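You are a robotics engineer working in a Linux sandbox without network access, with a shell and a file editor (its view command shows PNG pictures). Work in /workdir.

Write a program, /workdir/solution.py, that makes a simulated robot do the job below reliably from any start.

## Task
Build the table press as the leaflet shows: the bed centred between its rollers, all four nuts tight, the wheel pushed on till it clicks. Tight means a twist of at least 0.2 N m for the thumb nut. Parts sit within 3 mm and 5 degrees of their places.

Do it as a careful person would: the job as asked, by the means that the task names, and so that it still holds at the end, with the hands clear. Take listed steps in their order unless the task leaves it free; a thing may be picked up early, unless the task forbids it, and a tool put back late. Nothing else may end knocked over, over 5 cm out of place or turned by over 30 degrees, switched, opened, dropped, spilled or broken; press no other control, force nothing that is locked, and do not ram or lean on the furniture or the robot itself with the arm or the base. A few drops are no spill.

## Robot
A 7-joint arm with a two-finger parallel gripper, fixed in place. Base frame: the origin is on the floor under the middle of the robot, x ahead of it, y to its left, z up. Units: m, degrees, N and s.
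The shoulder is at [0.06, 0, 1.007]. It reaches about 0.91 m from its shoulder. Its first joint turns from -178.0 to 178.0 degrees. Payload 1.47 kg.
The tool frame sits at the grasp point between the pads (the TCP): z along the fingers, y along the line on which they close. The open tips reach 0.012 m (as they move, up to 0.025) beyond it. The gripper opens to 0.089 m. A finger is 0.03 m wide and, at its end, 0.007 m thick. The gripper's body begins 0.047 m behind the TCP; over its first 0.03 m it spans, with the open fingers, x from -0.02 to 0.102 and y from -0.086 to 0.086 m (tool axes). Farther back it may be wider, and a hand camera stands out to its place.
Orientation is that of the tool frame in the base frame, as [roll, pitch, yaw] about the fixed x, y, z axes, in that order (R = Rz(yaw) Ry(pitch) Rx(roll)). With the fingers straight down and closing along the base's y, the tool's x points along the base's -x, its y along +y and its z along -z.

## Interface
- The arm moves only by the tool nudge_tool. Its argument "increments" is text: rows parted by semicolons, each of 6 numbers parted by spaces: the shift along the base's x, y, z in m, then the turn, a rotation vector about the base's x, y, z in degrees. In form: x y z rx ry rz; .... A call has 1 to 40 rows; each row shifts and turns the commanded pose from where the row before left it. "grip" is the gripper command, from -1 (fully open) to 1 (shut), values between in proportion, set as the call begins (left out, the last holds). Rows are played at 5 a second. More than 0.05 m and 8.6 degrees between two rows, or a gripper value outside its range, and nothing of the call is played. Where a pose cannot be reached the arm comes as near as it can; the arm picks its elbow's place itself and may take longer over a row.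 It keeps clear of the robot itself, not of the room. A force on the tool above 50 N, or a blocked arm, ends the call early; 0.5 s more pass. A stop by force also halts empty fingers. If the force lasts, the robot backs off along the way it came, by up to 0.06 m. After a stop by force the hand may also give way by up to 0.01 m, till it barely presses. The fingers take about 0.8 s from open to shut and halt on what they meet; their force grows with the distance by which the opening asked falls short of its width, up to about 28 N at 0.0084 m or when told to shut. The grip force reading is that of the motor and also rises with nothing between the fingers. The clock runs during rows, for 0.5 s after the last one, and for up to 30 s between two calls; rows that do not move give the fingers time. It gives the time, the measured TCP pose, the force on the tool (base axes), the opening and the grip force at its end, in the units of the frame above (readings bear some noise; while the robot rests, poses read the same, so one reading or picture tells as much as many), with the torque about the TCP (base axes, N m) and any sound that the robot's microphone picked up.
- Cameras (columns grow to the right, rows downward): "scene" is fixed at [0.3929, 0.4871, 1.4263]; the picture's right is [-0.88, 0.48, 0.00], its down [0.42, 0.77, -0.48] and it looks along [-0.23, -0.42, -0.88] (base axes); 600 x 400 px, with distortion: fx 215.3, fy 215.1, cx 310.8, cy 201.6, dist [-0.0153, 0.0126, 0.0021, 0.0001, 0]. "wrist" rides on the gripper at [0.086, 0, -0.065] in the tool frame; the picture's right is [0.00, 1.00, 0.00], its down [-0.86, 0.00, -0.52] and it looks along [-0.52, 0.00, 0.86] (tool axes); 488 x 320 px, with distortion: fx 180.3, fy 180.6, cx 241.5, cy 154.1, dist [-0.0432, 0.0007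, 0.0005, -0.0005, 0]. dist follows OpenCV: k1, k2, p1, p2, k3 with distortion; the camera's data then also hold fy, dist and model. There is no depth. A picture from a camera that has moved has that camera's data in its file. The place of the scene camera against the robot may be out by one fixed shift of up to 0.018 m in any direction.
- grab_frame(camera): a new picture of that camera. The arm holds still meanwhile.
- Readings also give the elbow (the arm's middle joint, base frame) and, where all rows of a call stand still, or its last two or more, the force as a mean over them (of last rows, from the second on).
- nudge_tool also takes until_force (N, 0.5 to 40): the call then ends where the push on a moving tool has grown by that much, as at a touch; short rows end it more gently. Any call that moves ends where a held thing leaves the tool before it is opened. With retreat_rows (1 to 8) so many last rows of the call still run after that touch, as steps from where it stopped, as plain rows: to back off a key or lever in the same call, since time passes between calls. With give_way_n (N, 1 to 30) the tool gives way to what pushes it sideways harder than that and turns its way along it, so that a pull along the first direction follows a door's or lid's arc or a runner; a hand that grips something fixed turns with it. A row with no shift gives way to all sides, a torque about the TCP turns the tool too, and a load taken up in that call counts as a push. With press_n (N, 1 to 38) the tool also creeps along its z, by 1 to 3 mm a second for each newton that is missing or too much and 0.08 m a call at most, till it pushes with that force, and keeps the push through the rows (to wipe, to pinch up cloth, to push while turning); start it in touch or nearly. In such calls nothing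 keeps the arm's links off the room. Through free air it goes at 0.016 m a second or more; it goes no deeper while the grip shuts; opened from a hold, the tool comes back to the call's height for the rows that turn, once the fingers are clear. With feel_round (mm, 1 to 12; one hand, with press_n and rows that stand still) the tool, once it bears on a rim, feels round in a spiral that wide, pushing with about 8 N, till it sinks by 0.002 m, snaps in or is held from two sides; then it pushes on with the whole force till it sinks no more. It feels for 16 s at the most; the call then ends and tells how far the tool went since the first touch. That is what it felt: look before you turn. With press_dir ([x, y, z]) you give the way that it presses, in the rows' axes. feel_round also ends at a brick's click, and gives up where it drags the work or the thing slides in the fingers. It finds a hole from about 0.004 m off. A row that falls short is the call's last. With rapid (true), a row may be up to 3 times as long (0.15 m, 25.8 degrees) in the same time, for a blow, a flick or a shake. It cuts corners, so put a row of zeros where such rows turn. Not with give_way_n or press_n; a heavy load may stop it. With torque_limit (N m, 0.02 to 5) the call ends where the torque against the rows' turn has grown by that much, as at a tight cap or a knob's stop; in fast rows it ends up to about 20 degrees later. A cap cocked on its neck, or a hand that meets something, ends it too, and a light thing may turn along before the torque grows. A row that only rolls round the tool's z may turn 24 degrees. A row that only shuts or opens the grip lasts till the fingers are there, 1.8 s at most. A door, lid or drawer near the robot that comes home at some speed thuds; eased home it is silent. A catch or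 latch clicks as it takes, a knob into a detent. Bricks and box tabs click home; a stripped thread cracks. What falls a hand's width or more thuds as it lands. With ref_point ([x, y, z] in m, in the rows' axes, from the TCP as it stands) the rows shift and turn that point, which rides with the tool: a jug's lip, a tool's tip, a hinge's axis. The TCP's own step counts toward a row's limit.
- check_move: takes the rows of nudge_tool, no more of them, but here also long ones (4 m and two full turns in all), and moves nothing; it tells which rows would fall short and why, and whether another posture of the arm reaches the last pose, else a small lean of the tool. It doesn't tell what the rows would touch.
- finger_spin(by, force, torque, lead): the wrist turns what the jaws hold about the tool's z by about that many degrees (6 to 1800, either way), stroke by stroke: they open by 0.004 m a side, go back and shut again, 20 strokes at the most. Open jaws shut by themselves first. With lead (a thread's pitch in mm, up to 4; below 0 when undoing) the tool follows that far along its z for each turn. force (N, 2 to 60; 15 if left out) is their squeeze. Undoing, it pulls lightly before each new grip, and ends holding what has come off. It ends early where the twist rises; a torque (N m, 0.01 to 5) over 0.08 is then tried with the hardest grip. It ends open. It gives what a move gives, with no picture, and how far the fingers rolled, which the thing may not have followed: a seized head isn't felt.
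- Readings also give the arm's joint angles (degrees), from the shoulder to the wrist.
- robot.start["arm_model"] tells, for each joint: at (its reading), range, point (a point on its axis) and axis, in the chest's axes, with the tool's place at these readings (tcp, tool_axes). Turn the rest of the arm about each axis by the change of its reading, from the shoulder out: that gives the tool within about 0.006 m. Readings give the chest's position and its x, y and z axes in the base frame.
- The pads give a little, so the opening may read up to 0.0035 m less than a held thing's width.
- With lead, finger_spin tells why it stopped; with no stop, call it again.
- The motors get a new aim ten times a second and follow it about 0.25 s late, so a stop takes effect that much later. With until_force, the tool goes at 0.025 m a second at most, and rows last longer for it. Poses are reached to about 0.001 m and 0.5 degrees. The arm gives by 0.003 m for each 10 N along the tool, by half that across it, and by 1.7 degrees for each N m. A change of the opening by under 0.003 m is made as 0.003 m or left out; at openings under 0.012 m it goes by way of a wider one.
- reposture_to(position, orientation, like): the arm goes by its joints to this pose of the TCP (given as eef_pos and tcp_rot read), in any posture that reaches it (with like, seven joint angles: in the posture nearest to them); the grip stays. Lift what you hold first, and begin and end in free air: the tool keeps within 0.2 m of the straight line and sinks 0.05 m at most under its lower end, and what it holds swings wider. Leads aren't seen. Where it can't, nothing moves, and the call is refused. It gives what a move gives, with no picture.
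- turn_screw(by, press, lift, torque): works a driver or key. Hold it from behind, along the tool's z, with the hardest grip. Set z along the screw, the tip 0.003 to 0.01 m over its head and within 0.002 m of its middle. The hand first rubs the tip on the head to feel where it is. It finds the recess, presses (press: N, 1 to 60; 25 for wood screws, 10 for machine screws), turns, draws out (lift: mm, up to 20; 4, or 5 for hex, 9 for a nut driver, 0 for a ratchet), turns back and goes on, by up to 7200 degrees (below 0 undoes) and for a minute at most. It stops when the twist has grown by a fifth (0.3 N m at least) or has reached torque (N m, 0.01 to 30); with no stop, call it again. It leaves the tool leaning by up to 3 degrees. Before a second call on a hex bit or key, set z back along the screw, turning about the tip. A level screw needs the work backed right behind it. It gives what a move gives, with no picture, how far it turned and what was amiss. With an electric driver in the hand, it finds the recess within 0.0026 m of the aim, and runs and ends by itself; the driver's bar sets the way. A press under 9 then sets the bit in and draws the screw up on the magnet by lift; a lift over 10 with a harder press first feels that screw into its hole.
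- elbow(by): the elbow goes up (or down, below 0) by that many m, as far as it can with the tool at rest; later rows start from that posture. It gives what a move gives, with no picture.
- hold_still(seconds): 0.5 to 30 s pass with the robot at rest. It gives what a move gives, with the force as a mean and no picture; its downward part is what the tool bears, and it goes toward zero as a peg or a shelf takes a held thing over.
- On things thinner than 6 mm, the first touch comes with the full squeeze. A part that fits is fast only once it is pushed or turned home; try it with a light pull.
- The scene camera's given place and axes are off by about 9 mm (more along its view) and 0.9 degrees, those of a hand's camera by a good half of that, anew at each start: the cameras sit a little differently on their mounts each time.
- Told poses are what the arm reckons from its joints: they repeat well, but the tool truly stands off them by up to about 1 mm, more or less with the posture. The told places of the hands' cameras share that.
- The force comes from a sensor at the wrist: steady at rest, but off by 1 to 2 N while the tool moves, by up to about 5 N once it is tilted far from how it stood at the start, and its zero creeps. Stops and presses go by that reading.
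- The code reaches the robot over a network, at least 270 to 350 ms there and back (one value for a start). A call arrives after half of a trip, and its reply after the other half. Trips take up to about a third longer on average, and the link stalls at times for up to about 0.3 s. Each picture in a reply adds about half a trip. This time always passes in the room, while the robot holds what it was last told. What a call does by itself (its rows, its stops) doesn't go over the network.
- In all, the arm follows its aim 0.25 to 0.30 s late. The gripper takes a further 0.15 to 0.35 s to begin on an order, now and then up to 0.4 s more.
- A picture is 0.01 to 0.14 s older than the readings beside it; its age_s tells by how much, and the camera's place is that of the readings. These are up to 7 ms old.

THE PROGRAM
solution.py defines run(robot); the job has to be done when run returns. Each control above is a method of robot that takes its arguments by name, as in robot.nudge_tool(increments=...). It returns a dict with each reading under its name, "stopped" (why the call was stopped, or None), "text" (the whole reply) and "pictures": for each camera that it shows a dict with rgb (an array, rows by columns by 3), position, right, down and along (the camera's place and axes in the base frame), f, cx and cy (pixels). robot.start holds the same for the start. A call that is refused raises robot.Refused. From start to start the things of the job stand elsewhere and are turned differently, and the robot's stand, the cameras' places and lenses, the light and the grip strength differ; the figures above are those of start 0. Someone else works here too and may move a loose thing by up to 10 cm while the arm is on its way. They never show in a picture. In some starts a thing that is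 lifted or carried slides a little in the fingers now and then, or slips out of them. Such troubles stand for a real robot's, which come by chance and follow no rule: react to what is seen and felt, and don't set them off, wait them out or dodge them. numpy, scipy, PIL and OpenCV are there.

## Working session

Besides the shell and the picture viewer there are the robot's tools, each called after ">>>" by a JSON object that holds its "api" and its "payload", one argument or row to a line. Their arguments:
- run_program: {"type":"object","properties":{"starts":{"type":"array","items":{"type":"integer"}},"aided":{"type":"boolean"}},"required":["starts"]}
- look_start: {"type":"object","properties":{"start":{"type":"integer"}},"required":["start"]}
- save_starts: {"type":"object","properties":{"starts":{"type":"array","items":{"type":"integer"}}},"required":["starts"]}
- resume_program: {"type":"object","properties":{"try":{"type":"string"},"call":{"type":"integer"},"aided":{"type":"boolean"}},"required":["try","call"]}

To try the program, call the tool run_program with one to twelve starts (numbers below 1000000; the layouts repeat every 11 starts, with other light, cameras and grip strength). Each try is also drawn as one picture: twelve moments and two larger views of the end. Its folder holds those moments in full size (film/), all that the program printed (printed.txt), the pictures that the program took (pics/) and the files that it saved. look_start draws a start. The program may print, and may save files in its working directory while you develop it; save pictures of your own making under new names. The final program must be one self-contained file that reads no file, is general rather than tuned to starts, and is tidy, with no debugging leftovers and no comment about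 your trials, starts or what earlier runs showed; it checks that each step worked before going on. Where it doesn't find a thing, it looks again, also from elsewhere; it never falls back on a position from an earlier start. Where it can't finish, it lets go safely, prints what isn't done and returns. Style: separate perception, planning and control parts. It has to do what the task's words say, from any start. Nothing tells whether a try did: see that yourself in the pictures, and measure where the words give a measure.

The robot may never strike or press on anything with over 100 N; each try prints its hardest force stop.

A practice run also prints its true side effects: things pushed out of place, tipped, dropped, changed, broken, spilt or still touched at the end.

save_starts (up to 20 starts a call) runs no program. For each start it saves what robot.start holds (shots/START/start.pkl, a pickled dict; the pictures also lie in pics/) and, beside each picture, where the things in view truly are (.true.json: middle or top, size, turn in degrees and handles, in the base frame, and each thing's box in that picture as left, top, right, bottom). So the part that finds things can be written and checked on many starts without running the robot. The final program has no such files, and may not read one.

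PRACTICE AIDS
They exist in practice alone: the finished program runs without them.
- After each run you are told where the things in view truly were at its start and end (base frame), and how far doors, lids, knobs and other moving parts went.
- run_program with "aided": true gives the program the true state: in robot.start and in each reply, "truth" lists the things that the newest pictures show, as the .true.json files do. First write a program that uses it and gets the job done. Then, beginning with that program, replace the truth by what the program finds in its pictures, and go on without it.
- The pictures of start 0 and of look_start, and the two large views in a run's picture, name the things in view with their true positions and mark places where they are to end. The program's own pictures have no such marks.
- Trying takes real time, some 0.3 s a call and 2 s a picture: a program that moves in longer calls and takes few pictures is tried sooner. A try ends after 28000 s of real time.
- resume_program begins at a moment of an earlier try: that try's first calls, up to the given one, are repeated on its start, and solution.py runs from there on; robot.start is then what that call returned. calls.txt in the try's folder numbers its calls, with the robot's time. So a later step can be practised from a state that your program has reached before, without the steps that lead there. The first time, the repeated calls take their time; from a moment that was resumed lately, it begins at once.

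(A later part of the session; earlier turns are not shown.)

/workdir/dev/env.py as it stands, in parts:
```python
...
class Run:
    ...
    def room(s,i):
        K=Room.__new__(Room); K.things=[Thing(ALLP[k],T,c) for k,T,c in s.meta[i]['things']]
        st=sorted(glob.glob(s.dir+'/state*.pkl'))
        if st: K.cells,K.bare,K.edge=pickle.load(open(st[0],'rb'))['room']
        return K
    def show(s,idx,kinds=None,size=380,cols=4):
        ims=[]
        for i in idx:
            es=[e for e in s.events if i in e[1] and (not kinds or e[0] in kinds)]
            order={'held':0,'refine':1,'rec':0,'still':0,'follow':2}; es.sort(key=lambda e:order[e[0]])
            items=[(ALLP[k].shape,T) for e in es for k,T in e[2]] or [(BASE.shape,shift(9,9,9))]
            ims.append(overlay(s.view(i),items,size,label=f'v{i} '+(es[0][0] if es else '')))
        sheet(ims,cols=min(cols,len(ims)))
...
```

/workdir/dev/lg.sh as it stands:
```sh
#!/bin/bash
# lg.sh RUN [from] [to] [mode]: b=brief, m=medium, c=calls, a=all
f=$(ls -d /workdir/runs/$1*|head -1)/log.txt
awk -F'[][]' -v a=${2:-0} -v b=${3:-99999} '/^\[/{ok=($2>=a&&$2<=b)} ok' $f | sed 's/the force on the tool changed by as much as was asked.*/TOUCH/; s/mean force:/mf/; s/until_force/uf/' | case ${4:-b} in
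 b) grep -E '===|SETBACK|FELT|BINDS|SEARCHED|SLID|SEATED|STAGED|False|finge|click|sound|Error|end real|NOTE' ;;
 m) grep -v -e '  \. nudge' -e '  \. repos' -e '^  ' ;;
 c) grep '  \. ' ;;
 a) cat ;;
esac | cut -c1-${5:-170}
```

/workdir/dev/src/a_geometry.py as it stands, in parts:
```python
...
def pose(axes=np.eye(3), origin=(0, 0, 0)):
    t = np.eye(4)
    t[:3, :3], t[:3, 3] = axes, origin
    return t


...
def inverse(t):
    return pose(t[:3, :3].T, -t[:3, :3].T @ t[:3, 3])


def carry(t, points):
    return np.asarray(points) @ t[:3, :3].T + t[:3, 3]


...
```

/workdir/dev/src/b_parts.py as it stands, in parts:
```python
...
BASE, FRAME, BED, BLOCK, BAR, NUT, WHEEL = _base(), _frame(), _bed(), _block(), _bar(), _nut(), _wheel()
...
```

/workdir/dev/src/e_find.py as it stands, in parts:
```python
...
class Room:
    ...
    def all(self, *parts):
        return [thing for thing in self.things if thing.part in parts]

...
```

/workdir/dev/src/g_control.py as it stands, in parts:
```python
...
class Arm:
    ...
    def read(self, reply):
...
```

>>> {"api": "run_program", "payload": {
  "starts": [24,0,1,3,4,5,6,7],
  "aided": true
}}

```text
start 24: the program ran to its end; ended at 4673 s after 1340 calls; force stops 0; side effects: none; picture: runs/023_start24/film.png
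truly, at the start (base frame, m): press base middle [0.517, 0.425, 0.805], turned 131.0 degrees; side frame middle [0.211, 0.81, 0.785], turned 88.0 degrees; side frame middle [0.083, 0.706, 0.785], turned -164.0 degrees; bare roller middle [0.56, 0.112, 0.764], turned 45.0 degrees; felted roller middle [0.616, 0.154, 0.764], turned 45.0 degrees; press bed middle [0.282, 0.566, 0.772], turned -45.0 degrees; bearing block middle [0.63, 0.374, 0.751], turned -137.0 degrees; bridge bar middle [0.191, 0.428, 0.759], turned -115.0 degrees; bearing block middle [0.798, 0.448, 0.751], turned -42.0 degrees; bridge bar middle [0.413, 0.53, 0.761], turned 160.0 degrees; thumb nut middle [0.698, 0.285, 0.755], turned -45.0 degrees; thumb nut middle [0.645, 0.232, 0.755], turned -45.0 degrees; thumb nut middle [0.676, 0.16, 0.755], turned 129.0 degrees; thumb nut middle [0.735, 0.124, 0.755], turned -45.0 degrees; star wheel middle [0.77, 0.209, 0.765], turned -45.0 degrees; frame board middle [0.274, 0.575, 0.753], turned -45.0 degrees
truly, at the end (base frame, m): press base middle [0.517, 0.425, 0.805], turned 131.0 degrees; side frame middle [0.557, 0.379, 0.801], turned 131.0 degrees; side frame middle [0.477, 0.471, 0.801], turned -49.0 degrees; felted roller middle [0.511, 0.432, 0.816], turned 41.0 degrees; press bed middle [0.516, 0.425, 0.806], turned -49.0 degrees; bearing block middle [0.561, 0.375, 0.834], turned -49.0 degrees; bridge bar middle [0.474, 0.475, 0.859], turned 131.0 degrees; bearing block middle [0.474, 0.475, 0.834], turned 131.0 degrees; bridge bar middle [0.56, 0.375, 0.859], turned 131.0 degrees; thumb nut middle [0.442, 0.447, 0.87], turned -82.0 degrees; thumb nut middle [0.505, 0.502, 0.87], turned 99.0 degrees; thumb nut middle [0.529, 0.347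, 0.87], turned -64.0 degrees; thumb nut middle [0.592, 0.402, 0.87], turned -48.0 degrees; star wheel middle [0.36, 0.328, 0.757], turned 135.0 degrees; frame board middle [0.274, 0.575, 0.753], turned -45.0 degrees; press leaflet middle [0.615, 0.63, 0.873], turned -43.0 degrees
Setback: the side frame slipped out of the fingers.
Setback: the thumb nut slipped out of the fingers.
Setback: the thumb nut slipped out of the fingers.
Setback: the thumb nut slipped out of the fingers.
Setback: the thumb nut slipped out of the fingers.
Setback: the star wheel slipped out of the fingers.
Setback: the press has been moved.
Setback: the press has been moved.
Setback: the press is not to be found.
GAVE UP 13
Setback: the press is not to be found.
Setback: the press is not to be found.
Setback: the press is not to be found.
Setback: the press is not to be found.
EXC Setback('4 tries in a row have failed')

start 0: the program ran to its end; ended at 4140 s after 1264 calls; force stops 0; side effects: tp frame0 on the floor; tp frame1 was dropped, not set down; tp frame0 was dropped, not set down; tp block0 was dropped, not set down; picture: runs/023_start0/film.png
truly, at the start (base frame, m): press base middle [0.414, 0.412, 0.805], turned -10.0 degrees; side frame middle [-0.025, 0.656, 0.785], turned 106.0 degrees; side frame middle [0.191, 0.697, 0.793], turned 138.0 degrees; bare roller middle [0.467, 0.104, 0.764], turned 46.0 degrees; felted roller middle [0.523, 0.147, 0.764], turned 46.0 degrees; press bed middle [0.211, 0.566, 0.772], turned -45.0 degrees; bearing block middle [0.39, 0.186, 0.759], turned 180.0 degrees; bridge bar middle [0.042, 0.528, 0.761], turned 25.0 degrees; bearing block middle [0.684, 0.336, 0.751], turned 110.0 degrees; bridge bar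 middle [0.335, 0.549, 0.761], turned -45.0 degrees; thumb nut middle [0.603, 0.278, 0.755], turned -44.0 degrees; thumb nut middle [0.551, 0.225, 0.755], turned -44.0 degrees; thumb nut middle [0.592, 0.167, 0.755], turned -44.0 degrees; thumb nut middle [0.642, 0.118, 0.755], turned -44.0 degrees; star wheel middle [0.676, 0.203, 0.765], turned -44.0 degrees; roller board middle [0.562, 0.172, 0.747], turned -44.0 degrees
truly, at the end (base frame, m): press base middle [0.415, 0.412, 0.805], turned -10.0 degrees; side frame middle [0.356, 0.422, 0.801], turned -10.0 degrees; bare roller middle [0.467, 0.104, 0.764], turned 46.0 degrees; felted roller middle [0.523, 0.147, 0.764], turned 46.0 degrees; press bed middle [0.224, 0.547, 0.772], turned -34.0 degrees; bearing block middle [0.634, -0.028, 0.751], turned 88.0 degrees; bridge bar middle [0.48, 0.4, 0.769], turned -10.0 degrees; bearing block middle [0.35, 0.422, 0.782], turned 170.0 degrees; bridge bar middle [0.35, 0.424, 0.859], turned -10.0 degrees; thumb nut middle [0.487, 0.442, 0.87], turned 2.0 degrees; thumb nut middle [0.472, 0.359, 0.87], turned -116.0 degrees; thumb nut middle [0.357, 0.465, 0.87], turned -7.0 degrees; thumb nut middle [0.372, 0.269, 0.747], turned 23.0 degrees; star wheel middle [0.676, 0.203, 0.765], turned -44.0 degrees; press leaflet middle [0.566, 0.635, 0.873], turned -45.0 degrees; frame board middle [0.203, 0.575, 0.753], turned -45.0 degrees
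Setback: the side frame slipped out of the fingers.
Setback: the side frame slipped out of the fingers.
Setback: the side frame slipped out of the fingers.
Setback: the side frame is not to be found.
Setback: the side frame is not to be found.
GAVE UP 1
Setback: the bearing block slipped out of the fingers.
Setback: the bearing block slipped out of the fingers.
Setback: the bearing block is not to be seen on its seat.
Setback: the bearing block is not to be seen on its seat.
GAVE UP 5
Setback: the bridge bar is not to be seen on its seat.
Setback: the fingers met something beside the bridge bar.
Setback: the bridge bar is not to be seen on its seat.
Setback: the bridge bar is not to be seen on its seat.
GAVE UP 8
Setback: the thumb nut slipped out of the fingers.
Setback: the thumb nut slipped out of the fingers.
Setback: the thumb nut slipped out of the fingers.
Setback: the press has been moved.
Setback: the press is not to be found.
Setback: the press is not to be found.
Setback: the press is not to be found.
GAVE UP 12
BUILT

start 1: the program ran to its end; ended at 7718 s after 2269 calls; force stops 0; side effects: tp block0 on the floor; tee pile was pushed out of place; tp upper was dropped, not set down; tp frame1 was dropped, not set down; tp lower was dropped, not set down; tp wheel was dropped, not set down; picture: runs/023_start1/film.png
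truly, at the start (base frame, m): press base middle [0.382, 0.274, 0.805], turned -133.0 degrees; side frame middle [-0.022, 0.542, 0.785], turned -59.0 degrees; side frame middle [0.182, 0.764, 0.785], turned 34.0 degrees; bare roller middle [0.489, 0.041, 0.764], turned 45.0 degrees; felted roller middle [0.546, 0.083, 0.764], turned 45.0 degrees; press bed middle [0.211, 0.496, 0.772], turned -45.0 degrees; bearing block middle [0.374, 0.084, 0.752], turned 31.0 degrees; bridge bar middle [0.093, 0.377, 0.758], turned -123.0 degrees; bearing block middle [0.692, 0.237, 0.752], turned 66.0 degrees; bridge bar middle [0.354, 0.454, 0.759], turned 154.0 degrees; thumb nut middle [0.625, 0.191, 0.755], turned -168.0 degrees; thumb nut middle [0.59, 0.155, 0.755], turned 62.0 degrees; thumb nut middle [0.615, 0.103, 0.755], turned -45.0 degrees; thumb nut middle [0.665, 0.054, 0.755], turned -45.0 degrees; star wheel middle [0.699, 0.138, 0.765], turned -45.0 degrees; roller board middle [0.585, 0.108, 0.747], turned -45.0 degrees
truly, at the end (base frame, m): press base middle [0.382, 0.274, 0.805], turned -133.0 degrees; side frame middle [0.423, 0.319, 0.801], turned -132.0 degrees; side frame middle [0.341, 0.228, 0.801], turned 48.0 degrees; felted roller middle [0.376, 0.267, 0.816], turned -42.0 degrees; press bed middle [0.383, 0.275, 0.806], turned -132.0 degrees; bridge bar middle [0.338, 0.225, 0.859], turned 47.0 degrees; bearing block middle [0.427, 0.323, 0.834], turned -132.0 degrees; bridge bar middle [0.426, 0.322, 0.859], turned -132.0 degrees; thumb nut middle [0.368, 0.197, 0.87], turned 104.0 degrees; thumb nut middle [0.339, 0.268, 0.808], turned 150.0 degrees; thumb nut middle [0.615, 0.103, 0.755], turned -45.0 degrees; thumb nut middle [0.665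, 0.054, 0.755], turned -45.0 degrees; star wheel middle [0.543, 0.092, 0.766], turned -79.0 degrees; frame board middle [0.202, 0.504, 0.753], turned -45.0 degrees; press leaflet middle [0.552, 0.603, 0.873], turned -47.0 degrees
Setback: the side frame slipped out of the fingers.
Setback: the hand met something on its way.
Setback: the bare roller slipped out of the fingers.
Setback: the felted roller slipped out of the fingers.
Setback: the bearing block slipped out of the fingers.
Setback: the bearing block is not to be found.
Setback: the bearing block is not to be found.
Setback: no grasp suits the bearing block.
Setback: no grasp suits the bearing block.
Setback: the bearing block is not to be found.
GAVE UP 6
Setback: the bridge bar slipped out of the fingers.
Setback: the thumb nut slipped out of the fingers.
Setback: the thumb nut slipped out of the fingers.
Setback: the thumb nut slipped out of the fingers.
Setback: the fingers missed the thumb nut.
Setback: no grasp suits the thumb nut.
Setback: no grasp suits the thumb nut.
GAVE UP 10
Setback: no grasp suits the thumb nut.
Setback: the press is not to be found.
Setback: the press is not to be found.
Setback: the press is not to be found.
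GAVE UP 11
Setback: no grasp suits the thumb nut.
Setback: the press is not to be found.
Setback: the press is not to be found.
Setback: the press is not to be found.
GAVE UP 12
Setback: the star wheel slipped out of the fingers.
Setback: the press is not to be found.
Setback: the press is not to be found.
Setback: the press is not to be found.
GAVE UP 13
Setback: the press is not to be found.
Setback: the press is not to be found.
Setback: the press is not to be found.
Setback: the press is not to be found.
EXC Setback('4 tries in a row have failed')

start 3: the program ran to its end; ended at 6310 s after 1861 calls; force stops 0; side effects: none; picture: runs/023_start3/film.png
truly, at the start (base frame, m): press base middle [0.495, 0.33, 0.805], turned 47.0 degrees; side frame middle [0.157, 0.702, 0.785], turned -58.0 degrees; side frame middle [0.31, 0.682, 0.792], turned -69.0 degrees; bare roller middle [0.56, 0.041, 0.764], turned 45.0 degrees; felted roller middle [0.616, 0.083, 0.764], turned 45.0 degrees; press bed middle [0.267, 0.482, 0.772], turned -47.0 degrees; bearing block middle [0.593, 0.253, 0.751], turned 135.0 degrees; bridge bar middle [0.321, 0.327, 0.748], turned -44.0 degrees; bearing block middle [0.76, 0.279, 0.751], turned -118.0 degrees; bridge bar middle [0.419, 0.483, 0.761], turned 135.0 degrees; thumb nut middle [0.685, 0.217, 0.755], turned 50.0 degrees; thumb nut middle [0.645, 0.161, 0.755], turned -45.0 degrees; thumb nut middle [0.686, 0.103, 0.755], turned -45.0 degrees; thumb nut middle [0.735, 0.054, 0.755], turned -45.0 degrees; star wheel middle [0.77, 0.138, 0.765], turned -45.0 degrees; frame board middle [0.259, 0.49, 0.753], turned -47.0 degrees
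truly, at the end (base frame, m): press base middle [0.463, 0.306, 0.805], turned 71.0 degrees; side frame middle [0.444, 0.248, 0.801], turned 71.0 degrees; side frame middle [0.482, 0.363, 0.801], turned -109.0 degrees; felted roller middle [0.466, 0.315, 0.816], turned 162.0 degrees; press bed middle [0.463, 0.306, 0.806], turned -108.0 degrees; bearing block middle [0.442, 0.243, 0.834], turned -109.0 degrees; bridge bar middle [0.418, 0.316, 0.838], turned 72.0 degrees; bearing block middle [0.484, 0.368, 0.834], turned -109.0 degrees; bridge bar middle [0.442, 0.243, 0.859], turned 71.0 degrees; thumb nut middle [0.524, 0.355, 0.87], turned 159.0 degrees; thumb nut middle [0.444, 0.382, 0.87], turned -52.0 degrees; thumb nut middle [0.232, 0.434, 0.767], turned -20.0 degrees; thumb nut middle [0.735, 0.054, 0.755], turned -45.0 degrees; star wheel middle [0.649, 0.159, 0.765], turned 17.0 degrees; roller board middle [0.655, 0.108, 0.747], turned -45.0 degrees
Setback: the side frame slipped out of the fingers.
Setback: the hand met something on its way.
Setback: the side frame slipped out of the fingers.
Setback: the bed slipped out of the fingers.
Setback: the felted roller slipped out of the fingers.
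Setback: the bearing block slipped out of the fingers.
Setback: the bearing block slipped out of the fingers.
Setback: the bearing block slipped out of the fingers.
Setback: the bearing block slipped out of the fingers.
Setback: the bridge bar slipped out of the fingers.
Setback: the bridge bar slipped out of the fingers.
Setback: no grasp suits the bridge bar.
Setback: no grasp suits the bridge bar.
Setback: no grasp suits the bridge bar.
GAVE UP 8
Setback: the thumb nut slipped out of the fingers.
Setback: the thumb nut is not to be seen on its seat.
Setback: the press has been moved.
Setback: the press is not to be found.
GAVE UP 11
Setback: the fingers met something beside the thumb nut.
Setback: the press is not to be found.
Setback: the press is not to be found.
Setback: the press is not to be found.
GAVE UP 12
Setback: the star wheel slipped out of the fingers.
Setback: the press is not to be found.
Setback: the press is not to be found.
Setback: the press is not to be found.
GAVE UP 13
Setback: the press is not to be found.
Setback: the press is not to be found.
Setback: the press is not to be found.
Setback: the press is not to be found.
EXC Setback('4 tries in a row have failed')

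start 4: the program ran to its end; ended at 6066 s after 1912 calls; force stops 0; side effects: tp wheel on the floor; tp wheel was dropped, not set down; tp upper was dropped, not set down; tp frame0 was dropped, not set down; tp lower was dropped, not set down; picture: runs/023_start4/film.png
truly, at the start (base frame, m): press base middle [0.47, 0.348, 0.805], turned -122.0 degrees; side frame middle [0.029, 0.584, 0.785], turned -11.0 degrees; side frame middle [0.073, 0.696, 0.785], turned 47.0 degrees; bare roller middle [0.524, 0.076, 0.764], turned 45.0 degrees; felted roller middle [0.581, 0.119, 0.764], turned 45.0 degrees; press bed middle [0.247, 0.531, 0.772], turned -45.0 degrees; bearing block middle [0.582, 0.271, 0.759], turned -131.0 degrees; bridge bar middle [0.264, 0.407, 0.761], turned -45.0 degrees; bearing block middle [0.824, 0.332, 0.751], turned 110.0 degrees; bridge bar middle [0.392, 0.486, 0.758], turned 120.0 degrees; thumb nut middle [0.663, 0.25, 0.755], turned -45.0 degrees; thumb nut middle [0.61, 0.197, 0.755], turned -45.0 degrees; thumb nut middle [0.651, 0.139, 0.755], turned -45.0 degrees; thumb nut middle [0.7, 0.089, 0.755], turned -45.0 degrees; star wheel middle [0.735, 0.173, 0.765], turned -45.0 degrees
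truly, at the end (base frame, m): 
Setback: the side frame slipped out of the fingers.
Setback: the bare roller slipped out of the fingers.
Setback: the bed slipped out of the fingers.
Setback: the felted roller slipped out of the fingers.
Setback: the bearing block slipped out of the fingers.
Setback: no clear way for the hand.
Setback: the press is not to be found.
Setback: the press is not to be found.
Setback: the press is not to be found.
GAVE UP 7
Setback: the press has been moved.
Setback: the press is not to be found.
Setback: the press is not to be found.
Setback: the press is not to be found.
GAVE UP 8
Setback: the press has been moved.
Setback: the press is not to be found.
Setback: the press is not to be found.
Setback: the press is not to be found.
GAVE UP 9
Setback: the press has been moved.
Setback: the press is not to be found.
Setback: the press is not to be found.
Setback: the press is not to be found.
GAVE UP 10
Setback: the thumb nut slipped out of the fingers.
Setback: the press is not to be found.
Setback: the press is not to be found.
Setback: the press is not to be found.
GAVE UP 11
Setback: the thumb nut slipped out of the fingers.
Setback: the press is not to be found.
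Setback: the press is not to be found.
Setback: the press is not to be found.
GAVE UP 12
Setback: the star wheel slipped out of the fingers.
Setback: the star wheel is not to be found.
Setback: the press is not to be found.
Setback: the press is not to be found.
GAVE UP 13
Setback: the press is not to be found.
Setback: the press is not to be found.
Setback: the press is not to be found.
Setback: the press is not to be found.
EXC Setback('4 tries in a row have failed')

start 5: the program ran to its end; ended at 3884 s after 1128 calls; force stops 0; side effects: none; picture: runs/023_start5/film.png
truly, at the start (base frame, m): press base middle [0.454, 0.394, 0.805], turned -142.0 degrees; side frame middle [0.037, 0.673, 0.789], turned -176.0 degrees; side frame middle [0.217, 0.778, 0.791], turned 115.0 degrees; bare roller middle [0.489, 0.112, 0.764], turned 45.0 degrees; felted roller middle [0.546, 0.154, 0.764], turned 45.0 degrees; press bed middle [0.194, 0.564, 0.772], turned -44.0 degrees; bearing block middle [0.639, 0.046, 0.759], turned 128.0 degrees; bridge bar middle [0.214, 0.441, 0.761], turned -44.0 degrees; bearing block middle [0.731, 0.366, 0.751], turned -137.0 degrees; bridge bar middle [0.34, 0.532, 0.76], turned 6.0 degrees; thumb nut middle [0.621, 0.267, 0.755], turned 75.0 degrees; thumb nut middle [0.574, 0.232, 0.755], turned -45.0 degrees; thumb nut middle [0.615, 0.174, 0.755], turned -45.0 degrees; thumb nut middle [0.665, 0.125, 0.755], turned -45.0 degrees; star wheel middle [0.699, 0.209, 0.765], turned -45.0 degrees
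truly, at the end (base frame, m): press base middle [0.454, 0.394, 0.805], turned -142.0 degrees; side frame middle [-0.042, 0.65, 0.752], turned 2.0 degrees; side frame middle [0.502, 0.431, 0.801], turned -142.0 degrees; bare roller middle [0.489, 0.112, 0.764], turned 45.0 degrees; felted roller middle [0.546, 0.154, 0.764], turned 45.0 degrees; press bed middle [0.193, 0.563, 0.772], turned -43.0 degrees; bearing block middle [0.639, 0.046, 0.759], turned 128.0 degrees; bridge bar middle [0.403, 0.354, 0.769], turned -142.0 degrees; bearing block middle [0.507, 0.434, 0.782], turned -142.0 degrees; bridge bar middle [0.506, 0.435, 0.859], turned -142.0 degrees; thumb nut middle [0.376, 0.386, 0.87], turned 94.0 degrees; thumb nut middle [0.429, 0.321, 0.87], turned 9.0 degrees; thumb nut middle [0.532, 0.402, 0.87], turned 21.0 degrees; thumb nut middle [0.636, -0.061, 0.747], turned -6.0 degrees; star wheel middle [0.699, 0.209, 0.765], turned -45.0 degrees; roller board middle [0.585, 0.179, 0.747], turned -45.0 degrees
Setback: the side frame slipped out of the fingers.
Setback: the side frame slipped out of the fingers.
Setback: the hand met something on its way.
Setback: no viewpoint is within reach.
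Setback: no viewpoint is within reach.
GAVE UP 1
Setback: the bearing block is not to be seen on its seat.
Setback: the bearing block is not to be seen on its seat.
Setback: the bearing block is not to be seen on its seat.
Setback: the bearing block is not to be seen on its seat.
GAVE UP 5
Setback: the bridge bar slipped out of the fingers.
Setback: the bridge bar is not to be seen on its seat.
Setback: the fingers met something beside the bridge bar.
Setback: the bridge bar is not to be seen on its seat.
GAVE UP 8
Setback: the thumb nut slipped out of the fingers.
Setback: the thumb nut does not come within reach.
Setback: the thumb nut does not come within reach.
Setback: the thumb nut does not come within reach.
GAVE UP 12
BUILT

start 6: the program ran to its end; ended at 3683 s after 1158 calls; force stops 0; side effects: tp frame1 was dropped, not set down; tp block0 was dropped, not set down; tp block1 was dropped, not set down; tp wheel was dropped, not set down; picture: runs/023_start6/film.png
truly, at the start (base frame, m): press base middle [0.376, 0.379, 0.805], turned 9.0 degrees; side frame middle [0.039, 0.698, 0.785], turned -37.0 degrees; side frame middle [0.163, 0.767, 0.79], turned 7.0 degrees; bare roller middle [0.454, 0.076, 0.764], turned 45.0 degrees; felted roller middle [0.51, 0.119, 0.764], turned 45.0 degrees; press bed middle [0.176, 0.531, 0.772], turned -45.0 degrees; bearing block middle [0.484, 0.287, 0.752], turned 102.0 degrees; bridge bar middle [0.146, 0.343, 0.761], turned -31.0 degrees; bearing block middle [0.655, 0.335, 0.751], turned -96.0 degrees; bridge bar middle [0.3, 0.513, 0.761], turned -45.0 degrees; thumb nut middle [0.592, 0.25, 0.755], turned -45.0 degrees; thumb nut middle [0.531, 0.203, 0.755], turned 42.0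 degrees; thumb nut middle [0.58, 0.139, 0.755], turned -45.0 degrees; thumb nut middle [0.629, 0.089, 0.755], turned -45.0 degrees; star wheel middle [0.655, 0.178, 0.765], turned 69.0 degrees; press leaflet middle [0.538, 0.583, 0.873], turned -44.0 degrees
truly, at the end (base frame, m): press base middle [0.376, 0.379, 0.805], turned 9.0 degrees; side frame middle [0.436, 0.389, 0.801], turned -171.0 degrees; side frame middle [0.317, 0.37, 0.801], turned 9.0 degrees; felted roller middle [0.385, 0.381, 0.816], turned 99.0 degrees; press bed middle [0.377, 0.378, 0.806], turned -171.0 degrees; bearing block middle [0.311, 0.369, 0.834], turned -171.0 degrees; bridge bar middle [0.441, 0.39, 0.859], turned 9.0 degrees; bridge bar middle [0.311, 0.37, 0.859], turned 9.0 degrees; thumb nut middle [0.448, 0.348, 0.87], turned -10.0 degrees; thumb nut middle [0.435, 0.431, 0.87], turned 171.0 degrees; thumb nut middle [0.304, 0.411, 0.87], turned -54.0 degrees; thumb nut middle [0.317, 0.328, 0.87], turned 52.0 degrees; star wheel middle [0.472, 0.394, 0.816], turned 99.0 degrees; roller board middle [0.55, 0.144, 0.747], turned -45.0 degrees; press leaflet middle [0.551, 0.593, 0.873], turned -47.0 degrees
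Setback: the side frame slipped out of the fingers.
Setback: the bearing block slipped out of the fingers.
Setback: the bearing block slipped out of the fingers.
Setback: the thumb nut slipped out of the fingers.
Setback: the star wheel slipped out of the fingers.
Setback: the press is not to be found.
Setback: the press is not to be found.
Setback: the press is not to be found.
GAVE UP 13
Setback: the press is not to be found.
Setback: the press is not to be found.
Setback: the press is not to be found.
Setback: the press is not to be found.
EXC Setback('4 tries in a row have failed')

start 7: the program ran to its end; ended at 4421 s after 1582 calls; force stops 0; side effects: tp block0 on the floor; picture: runs/023_start7/film.png
truly, at the start (base frame, m): press base middle [0.372, 0.358, 0.805], turned 41.0 degrees; side frame middle [-0.052, 0.589, 0.785], turned -101.0 degrees; side frame middle [0.131, 0.833, 0.785], turned 124.0 degrees; bare roller middle [0.437, 0.082, 0.764], turned 44.0 degrees; felted roller middle [0.495, 0.124, 0.764], turned 44.0 degrees; press bed middle [0.176, 0.531, 0.772], turned -45.0 degrees; bearing block middle [0.52, 0.25, 0.759], turned -3.0 degrees; bridge bar middle [0.142, 0.315, 0.748], turned -126.0 degrees; bearing block middle [0.709, 0.357, 0.751], turned -56.0 degrees; bridge bar middle [0.329, 0.528, 0.761], turned 120.0 degrees; thumb nut middle [0.578, 0.253, 0.755], turned -46.0 degrees; thumb nut middle [0.527, 0.177, 0.755], turned 56.0 degrees; thumb nut middle [0.582, 0.132, 0.755], turned 43.0 degrees; thumb nut middle [0.613, 0.092, 0.755], turned -46.0 degrees; star wheel middle [0.649, 0.176, 0.765], turned -46.0 degrees; frame board middle [0.167, 0.54, 0.753], turned -45.0 degrees
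truly, at the end (base frame, m): press base middle [0.346, 0.326, 0.805], turned 16.0 degrees; side frame middle [0.287, 0.309, 0.801], turned 16.0 degrees; side frame middle [0.121, 0.884, 0.752], turned -67.0 degrees; bare roller middle [0.437, 0.082, 0.764], turned 44.0 degrees; felted roller middle [0.495, 0.124, 0.764], turned 44.0 degrees; press bed middle [0.176, 0.531, 0.772], turned -45.0 degrees; bridge bar middle [0.409, 0.345, 0.769], turned -164.0 degrees; bearing block middle [0.709, 0.357, 0.751], turned -56.0 degrees; bridge bar middle [0.282, 0.308, 0.859], turned -164.0 degrees; thumb nut middle [0.561, 0.22, 0.755], turned 4.0 degrees; thumb nut middle [0.625, -0.116, 0.747], turned 66.0 degrees; thumb nut middle [0.479, 0.189, 0.76], turned -173.0 degrees; thumb nut middle [0.613, 0.092, 0.755], turned -46.0 degrees; star wheel middle [0.649, 0.176, 0.765], turned -46.0 degrees; roller board middle [0.534, 0.148, 0.747], turned -46.0 degrees; press leaflet middle [0.526, 0.572, 0.873], turned -44.0 degrees
Setback: the side frame slipped out of the fingers.
Setback: no grasp suits the side frame.
Setback: no grasp suits the side frame.
Setback: no grasp suits the side frame.
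GAVE UP 1
Setback: the bearing block is not to be seen on its seat.
Setback: the bearing block is not to be seen on its seat.
Setback: the bearing block is not to be seen on its seat.
Setback: the bearing block does not go on to its seat.
GAVE UP 5
Setback: the bridge bar slipped out of the fingers.
Setback: the bridge bar does not go on to its seat.
Setback: the bridge bar is not to be seen on its seat.
Setback: the bridge bar is not to be seen on its seat.
Setback: the press is not to be found.
Setback: the press is not to be found.
GAVE UP 8
Setback: the press has been moved.
Setback: the press is not to be found.
Setback: the press is not to be found.
Setback: the press is not to be found.
GAVE UP 9
Setback: the thumb nut slipped out of the fingers.
Setback: the press is not to be found.
Setback: the press is not to be found.
Setback: the press is not to be found.
GAVE UP 10
Setback: the fingers missed the thumb nut.
Setback: the press is not to be found.
Setback: the press is not to be found.
Setback: the press is not to be found.
GAVE UP 11
Setback: the thumb nut slipped out of the fingers.
Setback: the press is not to be found.
Setback: the press is not to be found.
Setback: the press is not to be found.
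GAVE UP 12
BUILT
```

```bash
cd /workdir/dev
for s in 24 0 1 3 4 5 6 7; do grep -h 'end real' /workdir/runs/023_start$s/log.txt; done; n=$(grep -m1 'press is not to be found' /workdir/runs/023_start6/log.txt | sed 's/\[\([0-9]*\).*/\1/'); ./lg.sh 023_start6 $((n-130)) $((n+5)) m 210 | grep -v sightings | tail -32
```

```text
[1340] end real 4687s cpu 776s rss 830 MB
[1261] end real 4206s cpu 834s rss 807 MB
[2266] end real 6999s cpu 1637s rss 949 MB
[1861] end real 5869s cpu 1266s rss 846 MB
[1911] end real 5190s cpu 935s rss 841 MB
[1128] end real 3900s cpu 798s rss 842 MB
[1158] end real 3727s cpu 563s rss 758 MB
[1582] end real 4144s cpu 624s rss 807 MB
[802] held v214 sup 0.81 n 164  d [-0.12  0.11  0.16] [-0.25 -0.12  0.32]
[803] NOTE DROP star wheel at [654. 179. 872.] in base [ 245. -240.  133.]
[806] SETBACK the star wheel slipped out of the fingers
[828] recognise star wheel True v220,221,222,223 score 0.55 at [655.08 180.21 764.71] up [-0. -0.  1.] moved [0.17 0.17 0.04] TRUE d[1 0 0] tilt 0
[828] SEARCHED star wheel -> star wheel [655.08 180.21 764.71] up [-0. -0.  1.] score 0.55 TRUE d[1 0 0] tilt 0
[833] follow v224,225 True [ 0.35  0.24  0.28 -0.01 -0.47 -0.01] z 739.8
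[841] recognise star wheel True v226,227,228 score 0.55 at [655.21 180.04 764.54] up [-0. -0.  1.] moved [ 0.13 -0.16 -0.17] TRUE d[1 0 0] tilt 0
[841] plan star wheel STAGED cost 0.6 w28 tip [ 0.  0. 13.] lean 0/0 5.4s
[844] still_there v229 [-0.04 -0.2  -0.07 -0.15  0.08 -0.08]
[850] held v230 sup 0.79 n 162  d [-0.22  0.07  0.03] [-0.17 -0.21  0.25]
[866] recognise star wheel True v231,232,233,234 score 0.57 at [644.09 -91.98 756.95] up [0. 0. 1.] moved [-0.17  0.24  0.01] TRUE d[1 0 0] tilt 0
[866] plan star wheel final cost 4.4 w28 tip [ 0. 10. 20.] lean 68/27 0.9s
[874] still_there v235 [ 0.21 -0.06 -0.18 -0.03 -0.14  0.23]
[880] held v236 sup 0.78 n 117  d [-0.3  -0.13  0.2 ] [ 0.33  0.32 -0.04]
[884] held v237 sup 0.66 n 112  d [-0.73 -0.07 -0.87] [ 2.05 -0.68 -0.95]
[884] follow v237 True [-4.54  0.98  0.13 -0.22  0.39 -0.34] z 739.9
[884] refine felted roller v237 sup 0.00 off [0.1  0.34 2.05] -> [0.37 0.3  2.03] ang 0.1
[886] held v238 sup 0.66 n 115  d [-0.1  -0.   -0.04] [ 0.5  -0.11 -0.15]
[886] follow v238 True [-2.11  0.08 -0.44 -0.07 -0.07  0.07] z 739.5
[886] refine felted roller v238 sup 0.00 off [0.44 0.09 2.85] -> [0.99 0.   2.8 ] ang 0.1
[891] slid in True star wheel end off goal (base axes) [ 2.78 -0.34 -0.36] ang 0.3
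[899] follow v239,240 False [ 0.  0.  0. -0.  0.  0.] z 739.5
[905] NOTE find_again False v241,242,243 [ 0.  0.  0. -0.  0.  0.]
[909] follow v244,245 False [ 0.  0.  0. -0.  0.  0.] z 739.5
[916] NOTE find_again False v246,247,248 [ 0.  0.  0. -0.  0.  0.]
[920] follow v249,250 False [ 0.  0.  0. -0.  0.  0.] z 739.5
[927] NOTE find_again False v251,252,253 [ 0.  0.  0. -0.  0.  0.]
[927] SETBACK the press is not to be found
```

```bash
cd /workdir/dev && cat > t30.py <<'E'
exec(open('/workdir/dev/env.py').read())
R=Run('023_start6')
for i in (210,224,237,239):
    K=R.room(i); b=K.all(BASE)[0]
    print(i,[(t.part.name.split()[-1],(carry(inverse(b.pose),t.middle)*1e3).round().astype(int).tolist()) for t in K.things])
    print(np.round(b.pose,4))
    print([round(float(np.linalg.det(t.pose[:3,:3])),4) for t in K.things])
R.show([224,237,239,241],['follow'])
E
python3 t30.py
```

```text
210 [('leaflet', [176, 164, 136]), ('base', [0, 0, 65]), ('board', [137, -259, 4]), ('board', [-182, 192, 4]), ('bed', [0, -1, 66]), ('frame', [61, 0, 62]), ('wheel', [247, -241, 25]), ('roller', [10, 0, 77]), ('roller', [1, 0, 39]), ('bar', [-66, 0, 119]), ('bar', [67, 1, 119]), ('nut', [66, -43, 130]), ('nut', [66, 42, 130]), ('nut', [-66, 42, 132]), ('frame', [-61, 0, 62]), ('block', [-66, 1, 95]), ('block', [66, 1, 94]), ('nut', [-67, -42, 130])]
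[[ 0.9917 -0.153   0.0026  0.3756]
 [ 0.1522  0.9901  0.0042  0.3779]
 [-0.0039 -0.0043  1.0013  0.7395]
 [ 0.      0.      0.      1.    ]]
[1.0, 1.0066, 1.0, 1.0, 1.0066, 1.0066, 1.0, 1.0066, 1.0066, 1.0066, 1.0066, 1.0066, 1.0066, 1.0066, 1.0066, 1.0066, 1.0066, 1.0066]
224 [('leaflet', [176, 164, 136]), ('base', [0, 0, 65]), ('board', [137, -259, 4]), ('board', [-182, 192, 4]), ('bed', [0, -1, 66]), ('frame', [61, 0, 62]), ('roller', [10, 0, 77]), ('roller', [1, 0, 39]), ('bar', [-66, 0, 119]), ('bar', [67, 1, 119]), ('nut', [66, -43, 130]), ('nut', [66, 42, 130]), ('nut', [-66, 42, 132]), ('frame', [-61, 0, 62]), ('block', [-66, 1, 95]), ('block', [66, 1, 94]), ('nut', [-67, -42, 130]), ('wheel', [247, -239, 25])]
[[ 0.9917 -0.153   0.0026  0.3756]
 [ 0.1522  0.9901  0.0042  0.3779]
 [-0.0039 -0.0043  1.0013  0.7395]
 [ 0.      0.      0.      1.    ]]
[1.0, 1.0066, 1.0, 1.0, 1.0066, 1.0066, 1.0066, 1.0066, 1.0066, 1.0066, 1.0066, 1.0066, 1.0066, 1.0066, 1.0066, 1.0066, 1.0066, 1.0]
237 [('leaflet', [177, 164, 135]), ('base', [0, 0, 65]), ('board', [137, -260, 2]), ('board', [-183, 192, 6]), ('bed', [0, -1, 66]), ('frame', [61, 0, 62]), ('roller', [10, 0, 78]), ('roller', [1, 0, 39]), ('bar', [-67, 0, 120]), ('bar', [67, 0, 119]), ('nut', [66, -43, 130]), ('nut', [67, 42, 131]), ('nut', [-67, 42, 132]), ('frame', [-61, 0, 62]), ('block', [-67, 1, 95]), ('block', [67, 1, 95]), ('nut', [-67, -42, 131]), ('wheel', [125, 0, 78])]
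[[ 0.9951 -0.1537 -0.0058  0.3759]
 [ 0.1521  0.9919  0.0028  0.3782]
 [ 0.0041 -0.0048  1.0027  0.7398]
 [ 0.      0.      0.      1.    ]]
[1.0, 1.0132, 1.0, 1.0, 1.0132, 1.0132, 1.0132, 1.0132, 1.0132, 1.0132, 1.0132, 1.0132, 1.0132, 1.0132, 1.0132, 1.0132, 1.0132, 1.0]
239 [('leaflet', [185, 164, 137]), ('base', [0, 0, 66]), ('board', [149, -264, 2]), ('board', [-181, 193, 6]), ('bed', [0, -1, 67]), ('frame', [64, 0, 63]), ('roller', [11, 0, 79]), ('roller', [1, 0, 39]), ('bar', [-70, 0, 122]), ('bar', [69, 0, 121]), ('nut', [69, -45, 132]), ('nut', [68, 42, 132]), ('nut', [-70, 43, 134]), ('frame', [-64, 0, 64]), ('block', [-70, 1, 97]), ('block', [69, 0, 96]), ('nut', [-70, -43, 133]), ('wheel', [106, -1, 78])]
[[ 1.0162 -0.1539 -0.0027  0.3693]
 [ 0.1472  1.0034  0.0069  0.3782]
 [-0.0036 -0.0116  1.0109  0.7395]
 [ 0.      0.      0.      1.    ]]
[1.0, 1.0538, 1.0, 1.0, 1.0538, 1.0538, 1.0538, 1.0538, 1.0538, 1.0538, 1.0538, 1.0538, 1.0538, 1.0538, 1.0538, 1.0538, 1.0538, 1.0]
```

View /workdir/pics/a.png

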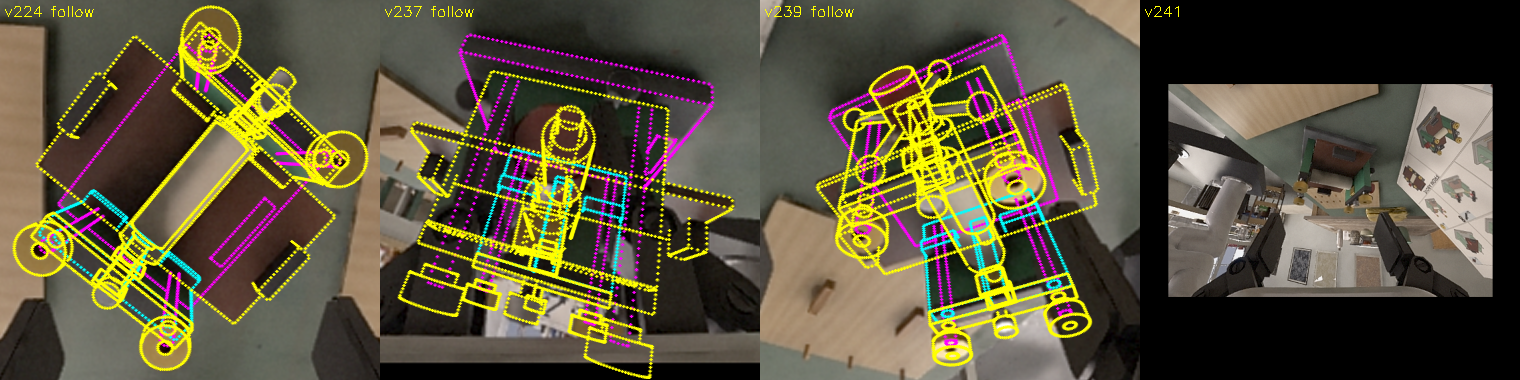

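```bash
cd /workdir/dev && sed -n 28,104p src/a_geometry.py
```

```text
MM = 0.001
X, Y, Z = np.eye(3)


def unit(v):
    v = np.asarray(v, float)
    return v / np.maximum(np.linalg.norm(v, axis=-1, keepdims=True), 1e-12)


def pose(axes=np.eye(3), origin=(0, 0, 0)):
    t = np.eye(4)
    t[:3, :3], t[:3, 3] = axes, origin
    return t


def shift(*offset):
    return pose(origin=np.ravel(offset))


def turn(axis, degrees, about=(0, 0, 0)):
    axes = cv2.Rodrigues(unit(axis) * np.radians(degrees))[0]
    return pose(axes, about - axes @ np.asarray(about, float))


def inverse(t):
    return pose(t[:3, :3].T, -t[:3, :3].T @ t[:3, 3])


def carry(t, points):
    return np.asarray(points) @ t[:3, :3].T + t[:3, 3]


def rotation_vector(axes):
    return Rotation.from_matrix(axes[:3, :3]).as_rotvec()


def twist(step, about=(0, 0, 0)):
    """The motion that shifts by step[:3] and turns by step[3:] (radians) about a point."""
    return shift(step[:3]) @ turn(step[3:], np.degrees(np.linalg.norm(step[3:])), about)


def distance(a, b):
    return float(np.linalg.norm(a[:3, 3] - b[:3, 3]))


def angle(a, b):
    return float(np.degrees(np.linalg.norm(rotation_vector(a[:3, :3].T @ b[:3, :3]))))


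def angle_of(u, v):
    return float(np.degrees(np.arccos(np.clip(unit(u) @ unit(v), -1, 1))))


def aligning(u, v, about=(0, 0, 0)):
    """The least turn that takes the direction u to v."""
    axis = np.cross(u, v)
    if np.linalg.norm(axis) < 1e-9:
        axis = np.cross(u, X if abs(unit(u)[0]) < 0.9 else Y)
    return turn(axis, angle_of(u, v), about)


def blend(a, b, share):
    axes = cv2.Rodrigues(share * rotation_vector(b[:3, :3] @ a[:3, :3].T))[0] @ a[:3, :3]
    return pose(axes, a[:3, 3] + share * (b[:3, 3] - a[:3, 3]))


def straight(start, goal, step, degrees=3):
    """Poses on the straight way from one to another, without the first."""
    count = int(max(distance(start, goal) / step, angle(start, goal) / degrees)) + 1
    return [blend(start, goal, (k + 1) / count) for k in range(count)]


def heading(v):
    return float(np.degrees(np.arctan2(v[1], v[0])))


def wrap(degrees):
```

```bash
cd /workdir/dev && for s in 24 0 1 3; do echo "#### $s"; grep -E 'DROP|SETBACK|SEARCHED|STAGED|GAVE|Error' /workdir/runs/023_start$s/log.txt | grep -v -e 'slipped out' -e 'press is not' -e 'fell short' -e refused | sed 's/SEARCHED .* -> /FOUND /; s/NOTE //; s/\.[0-9]\+\([] ]\)/\1/g; s/  */ /g; s/\. / /g' | cut -c1-115 | head -48; done
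```

```text
#### 24
[57] DROP side frame at [208 793 853.] in base [479 -11 113.]
[81] FOUND side frame [233 781 790] up [-0 -0 0] score 0 TRUE d[ 0 0 -1] tilt 6
[286] plan bearing block STAGED cost 1 w23 tip [ 0 3 14.] lean 15/15 77.8s
[313] plan bearing block STAGED cost 4 w23 tip [ 0 -1 14.] lean 38/52 10.6s
[382] plan bearing block STAGED cost 10 w28 tip [ 1 -5 14.] lean 60/60 3.4s
[572] FOUND thumb nut [625 321 755] up [ 0 -0 1.] score 0 TRUE d[ 0 -1 -1] tilt 0
[631] DROP thumb nut at [624 305 913.] in base [-161 -0 173.]
[656] FOUND thumb nut [586 325 753] up [ 0 -0 0] score 0 TRUE d[ 0 -1 -1] tilt 90
[668] plan thumb nut STAGED cost 1 w26 tip [-2 0 19.] lean 15/15 24.1s
[693] plan thumb nut STAGED cost 6 w26 tip [-4 0 14.] lean 30/60 4.9s
[754] FOUND thumb nut [404 250 752] up [ 0 -0 0 ] score 0 TRUE d[ 0 0 -1] tilt 90
[766] plan thumb nut STAGED cost 6 w26 tip [-4 0 14.] lean 30/60 9.4s
[839] DROP thumb nut at [592 288 913.] in base [-152 35 174.]
[865] FOUND thumb nut [558 290 753] up [ 0 0 -0] score 0 TRUE d[ 0 -1 -2] tilt 90
[877] plan thumb nut STAGED cost 2 w26 tip [1 0 0.] lean 18/15 39.3s
[900] plan thumb nut STAGED cost 6 w26 tip [-4 0 14.] lean 30/60 8.0s
[1008] DROP star wheel at [545 366 979.] in base [-62 16 236.]
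[1055] FOUND star wheel [661 286 765] up [-0 -0 -1.] score 0 TRUE d[ 0 0 -1] tilt 180
[1067] plan star wheel STAGED cost 6 w28 tip [ 0 -11 3.] lean 45/60 4.8s
[1109] SETBACK the press has been moved
[1149] SETBACK the press has been moved
[1196] SETBACK 4 tries in a row have failed
[1196] GAVE UP 13 star wheel
[1340] SETBACK 4 tries in a row have failed
[1340] Error Traceback (most recent call last):
#### 0
[61] DROP side frame at [313 543 946.] in base [-122 111 206.]
[85] FOUND side frame [321 517 803] up [-0 0 1 ] score 0 TRUE d[ 1 -1 -1] tilt 3
[142] DROP side frame at [233 606 953.] in base [-213 158 213.]
[168] FOUND side frame [337 520 783] up [ 0 -0 -0 ] score 0 TRUE d[1 0 0] tilt 102
[181] plan side frame STAGED cost 5 w46 tip [ -1 -31 59.] lean 11/15 36.3s
[209] plan side frame STAGED cost 8 w46 tip [ 4 31 42.] lean 30/60 4.9s
[351] SETBACK the side frame is not to be found
[489] SETBACK the side frame is not to be found
[490] SETBACK 4 tries in a row have failed
[490] GAVE UP 1 side frame
[510] DROP bearing block at [394 244 922.] in base [ 9 -170 183.]
[536] FOUND bearing block [453 228 759] up [ 1 0 -0] score 0 TRUE d[ 0 -1 -1] tilt 90
[550] plan bearing block STAGED cost 4 w22 tip [ 1 0 15.] lean 38/52 6.6s
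[612] FOUND bearing block [634 -27 751] up [ 0 -0 1.] score 0 TRUE d[0 0 0] tilt 0
[654] SETBACK the bearing block is not to be seen on its seat
[661] SETBACK the bearing block is not to be seen on its seat
[709] SETBACK the bearing block is not to be seen on its seat
[710] SETBACK 4 tries in a row have failed
[710] GAVE UP 5 bearing block
[779] SETBACK the bridge bar is not to be seen on its seat
[784] SETBACK the bridge bar is not to be seen on its seat
[802] SETBACK the fingers met something beside the bridge bar
[853] SETBACK the bridge bar is not to be seen on its seat
[858] SETBACK the bridge bar is not to be seen on its seat
[895] SETBACK the bridge bar is not to be seen on its seat
[896] SETBACK 4 tries in a row have failed
[896] GAVE UP 8 bridge bar
[965] FOUND thumb nut [549 224 756] up [-0 -0 1.] score 0 TRUE d[ 0 -1 -1] tilt 0
[987] DROP thumb nut at [549 225 864.] in base [ 165 -161 124.]
[1011] FOUND thumb nut [552 224 756 ] up [-0 -0 1.] score 0 TRUE d[ 0 0 -1] tilt 0
[1067] DROP thumb nut at [592 168 810.] in base [ 217 -210 70.]
[1093] FOUND thumb nut [592 172 755] up [0 0 1.] score 0 TRUE d[ 0 0 -1] tilt 0
[1158] SETBACK the press has been moved
[1261] SETBACK 4 tries in a row have failed
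[1261] GAVE UP 12 thumb nut
#### 1
[99] DROP side frame at [307 654 970.] in base [-228 -314 231.]
[124] FOUND side frame [371 618 761] up [-0 0 0 ] score 0 TRUE d[-1 1 -2] tilt 66
[138] plan side frame STAGED cost 7 w46 tip [ -0 -31 37.] lean 24/0 26.5s
[164] plan side frame STAGED cost 9 w46 tip [ -4 -31 42.] lean 42/60 5.1s
[180] SETBACK the hand met something on its way
[208] plan side frame STAGED cost 8 w46 tip [ 4 -31 42.] lean 30/60 2.3s
[287] DROP bare roller at [482 85 922.] in base [ 70 201 182.]
[311] FOUND bare roller [454 81 765] up [-0 -0 1 ] score 0 TRUE d[ 0 1 -1] tilt 88
[455] DROP felted roller at [535 101 923.] in base [ 22 229 182.]
[479] FOUND felted roller [515 112 764 ] up [-0 -0 0] score 0 TRUE d[0 1 0] tilt 90
[538] DROP bearing block at [374 83 809.] in base [145 122 69.]
[620] SETBACK no viewpoint is within reach
[665] SETBACK no viewpoint is within reach
[665] SETBACK the bearing block is not to be found
[869] SETBACK the bearing block is not to be found
[924] FOUND thumb nut [591 245 755] up [-0 -0 1.] score 0 TRUE d[-1 1 -1] tilt 0
[1008] SETBACK the hand met something on its way
[1042] FOUND thumb nut [816 536 757] up [-0 0 0] score 0 TRUE d[-225 -289 -3] tilt 0
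[1060] plan bearing block STAGED None 2.7s
[1060] SETBACK no grasp suits the bearing block
[1075] plan bearing block STAGED None 2.0s
[1075] SETBACK no grasp suits the bearing block
[1083] SETBACK no viewpoint is within reach
[1096] SETBACK no viewpoint is within reach
[1096] SETBACK no viewpoint is within reach
[1096] SETBACK no viewpoint is within reach
[1130] SETBACK no viewpoint is within reach
[1130] SETBACK no viewpoint is within reach
[1168] SETBACK no viewpoint is within reach
[1214] SETBACK the bearing block is not to be found
[1215] SETBACK 4 tries in a row have failed
[1215] GAVE UP 6 bearing block
[1234] DROP bridge bar at [355 453 899.] in base [-115 -141 160.]
[1263] FOUND bridge bar [447 381 752] up [-0 -0 1 ] score 0 TRUE d[-1 1 0] tilt 0
[1443] FOUND thumb nut [591 244 756] up [-0 -0 1.] score 0 TRUE d[ 0 1 -1] tilt 0
[1466] DROP thumb nut at [383 202 917.] in base [ 51 49 177.]
[1476] SETBACK the thumb nut is not to be seen on its seat
[1496] FOUND thumb nut [410 212 808] up [ 0 -0 -1 ] score 0 TRUE d[0 1 0] tilt 180
[1512] plan thumb nut STAGED cost 12 w26 tip [-4 0 1.] lean 61/30 34.7s
[1538] plan thumb nut STAGED cost 5 w26 tip [ 4 0 14.] lean 30/60 2.9s
[1624] DROP thumb nut at [339 253 919.] in base [ 43 -19 179.]
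[1636] SETBACK the thumb nut is not to be seen on its seat
[1662] FOUND thumb nut [337 269 808] up [-0 -0 -1 ] score 0 TRUE d[0 1 0] tilt 180
[1674] plan thumb nut STAGED cost 15 w26 tip [-12 0 12.] lean 18/30 10.8s
[1681] SETBACK the fingers missed the thumb nut
[1700] plan thumb nut STAGED None 9.8s
[1700] SETBACK no grasp suits the thumb nut
[1714] plan thumb nut STAGED None 10.0s
#### 3
[55] DROP side frame at [415 558 947.] in base [110 214 208.]
[80] FOUND side frame [387 562 759] up [-0 0 -0] score 0 TRUE d[ 0 -1 0] tilt 93
[92] plan side frame STAGED cost 8 w46 tip [ -4 -31 42.] lean 34/60 5.2s
[106] SETBACK the hand met something on its way
[110] SETBACK the hand met something on its way
[188] DROP side frame at [ 41 601 898.] in base [142 494 158.]
[214] FOUND side frame [ 42 601 785] up [0 0 1.] score 0 TRUE d[0 0 0] tilt 0
[312] DROP bed at [253 476 911.] in base [ 91 254 171.]
[338] FOUND bed [244 509 770] up [-0 0 0] score 0 TRUE d[0 0 1] tilt 9
[400] DROP felted roller at [466 315 911.] in base [ 10 -1 172.]
[429] DROP bearing block at [449 244 918.] in base [-63 -8 178.]
[442] SETBACK the bearing block is not to be seen on its seat
[467] FOUND bearing block [448 264 844] up [ 1 0 -0] score 0 TRUE d[ 0 0 -1] tilt 90
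[485] plan bearing block STAGED cost 7 w22 tip [19 0 12.] lean 67/23 16.5s
[564] DROP bearing block at [569 354 923.] in base [ 79 -85 184.]
[592] FOUND bearing block [643 309 751] up [0 1 0.] score 0 TRUE d[0 0 0] tilt 90
[607] plan bearing block STAGED cost 0 w23 tip [ 0 -0 14.] lean 0/0 50.4s
[643] FOUND bearing block [621 370 751] up [-0 -0 -1.] score 0 TRUE d[1 0 0] tilt 180
[658] plan bearing block STAGED cost 4 w23 tip [0 2 8.] lean 52/38 41.5s
[695] FOUND bearing block [629 346 751] up [-0 1 0.] score 0 TRUE d[0 0 0] tilt 90
[756] plan bridge bar STAGED cost 1 w26 tip [ 4 -6 13.] lean 2/0 16.4s
[816] FOUND bridge bar [187 464 755] up [ 1 0 -0.] score 0 TRUE d[0 1 0] tilt 90
[890] DROP bridge bar at [415 311 958.] in base [-11 47 218.]
[914] FOUND bridge bar [404 328 766] up [-0 -0 0] score 0 TRUE d[ 14 -13 71] tilt 9
[927] plan bridge bar STAGED None 10.0s
[927] SETBACK no grasp suits the bridge bar
[943] plan bridge bar STAGED None 5.7s
[943] SETBACK no grasp suits the bridge bar
[980] FOUND bridge bar [406 322 777] up [-0 -0 0] score 0 TRUE d[13 -7 61] tilt 9
[980] plan bridge bar STAGED None 8.7s
[980] SETBACK no grasp suits the bridge bar
[981] SETBACK 4 tries in a row have failed
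[981] GAVE UP 8 bridge bar
[1039] FOUND thumb nut [687 153 755] up [-0 0 1.] score 0 TRUE d[ 0 -1 -1] tilt 0
[1083] DROP thumb nut at [480 243 924.] in base [-53 -37 184.]
[1115] FOUND thumb nut [524 275 815 ] up [-0 0 -0] score 0 TRUE d[0 0 0] tilt 128
[1131] plan thumb nut STAGED cost 7 w26 tip [-3 0 10.] lean 25/60 41.5s
[1161] plan thumb nut STAGED cost 5 w26 tip [-4 0 14.] lean 30/60 2.5s
[1215] SETBACK the thumb nut is not to be seen on its seat
[1288] FOUND thumb nut [455 136 752] up [ 0 -0 0 ] score 0 TRUE d[ 0 0 -1] tilt 90
[1288] plan thumb nut STAGED cost 1 w26 tip [-6 0 10.] lean 10/0 14.6s
[1313] plan thumb nut STAGED cost 1 w26 tip [ 7 0 10.] lean 8/0 14.3s
[1337] plan thumb nut STAGED cost 6 w26 tip [-2 0 15.] lean 30/60 3.4s
[1379] SETBACK the press has been moved
[1405] FOUND thumb nut [232 434 767] up [-0 -0 -1 ] score 0 TRUE d[ 0 0 -1] tilt 180
[1443] SETBACK 4 tries in a row have failed
[1443] GAVE UP 11 thumb nut
[1450] plan thumb nut STAGED cost 4 w26 tip [-3 0 17.] lean 29/60 34.3s
```

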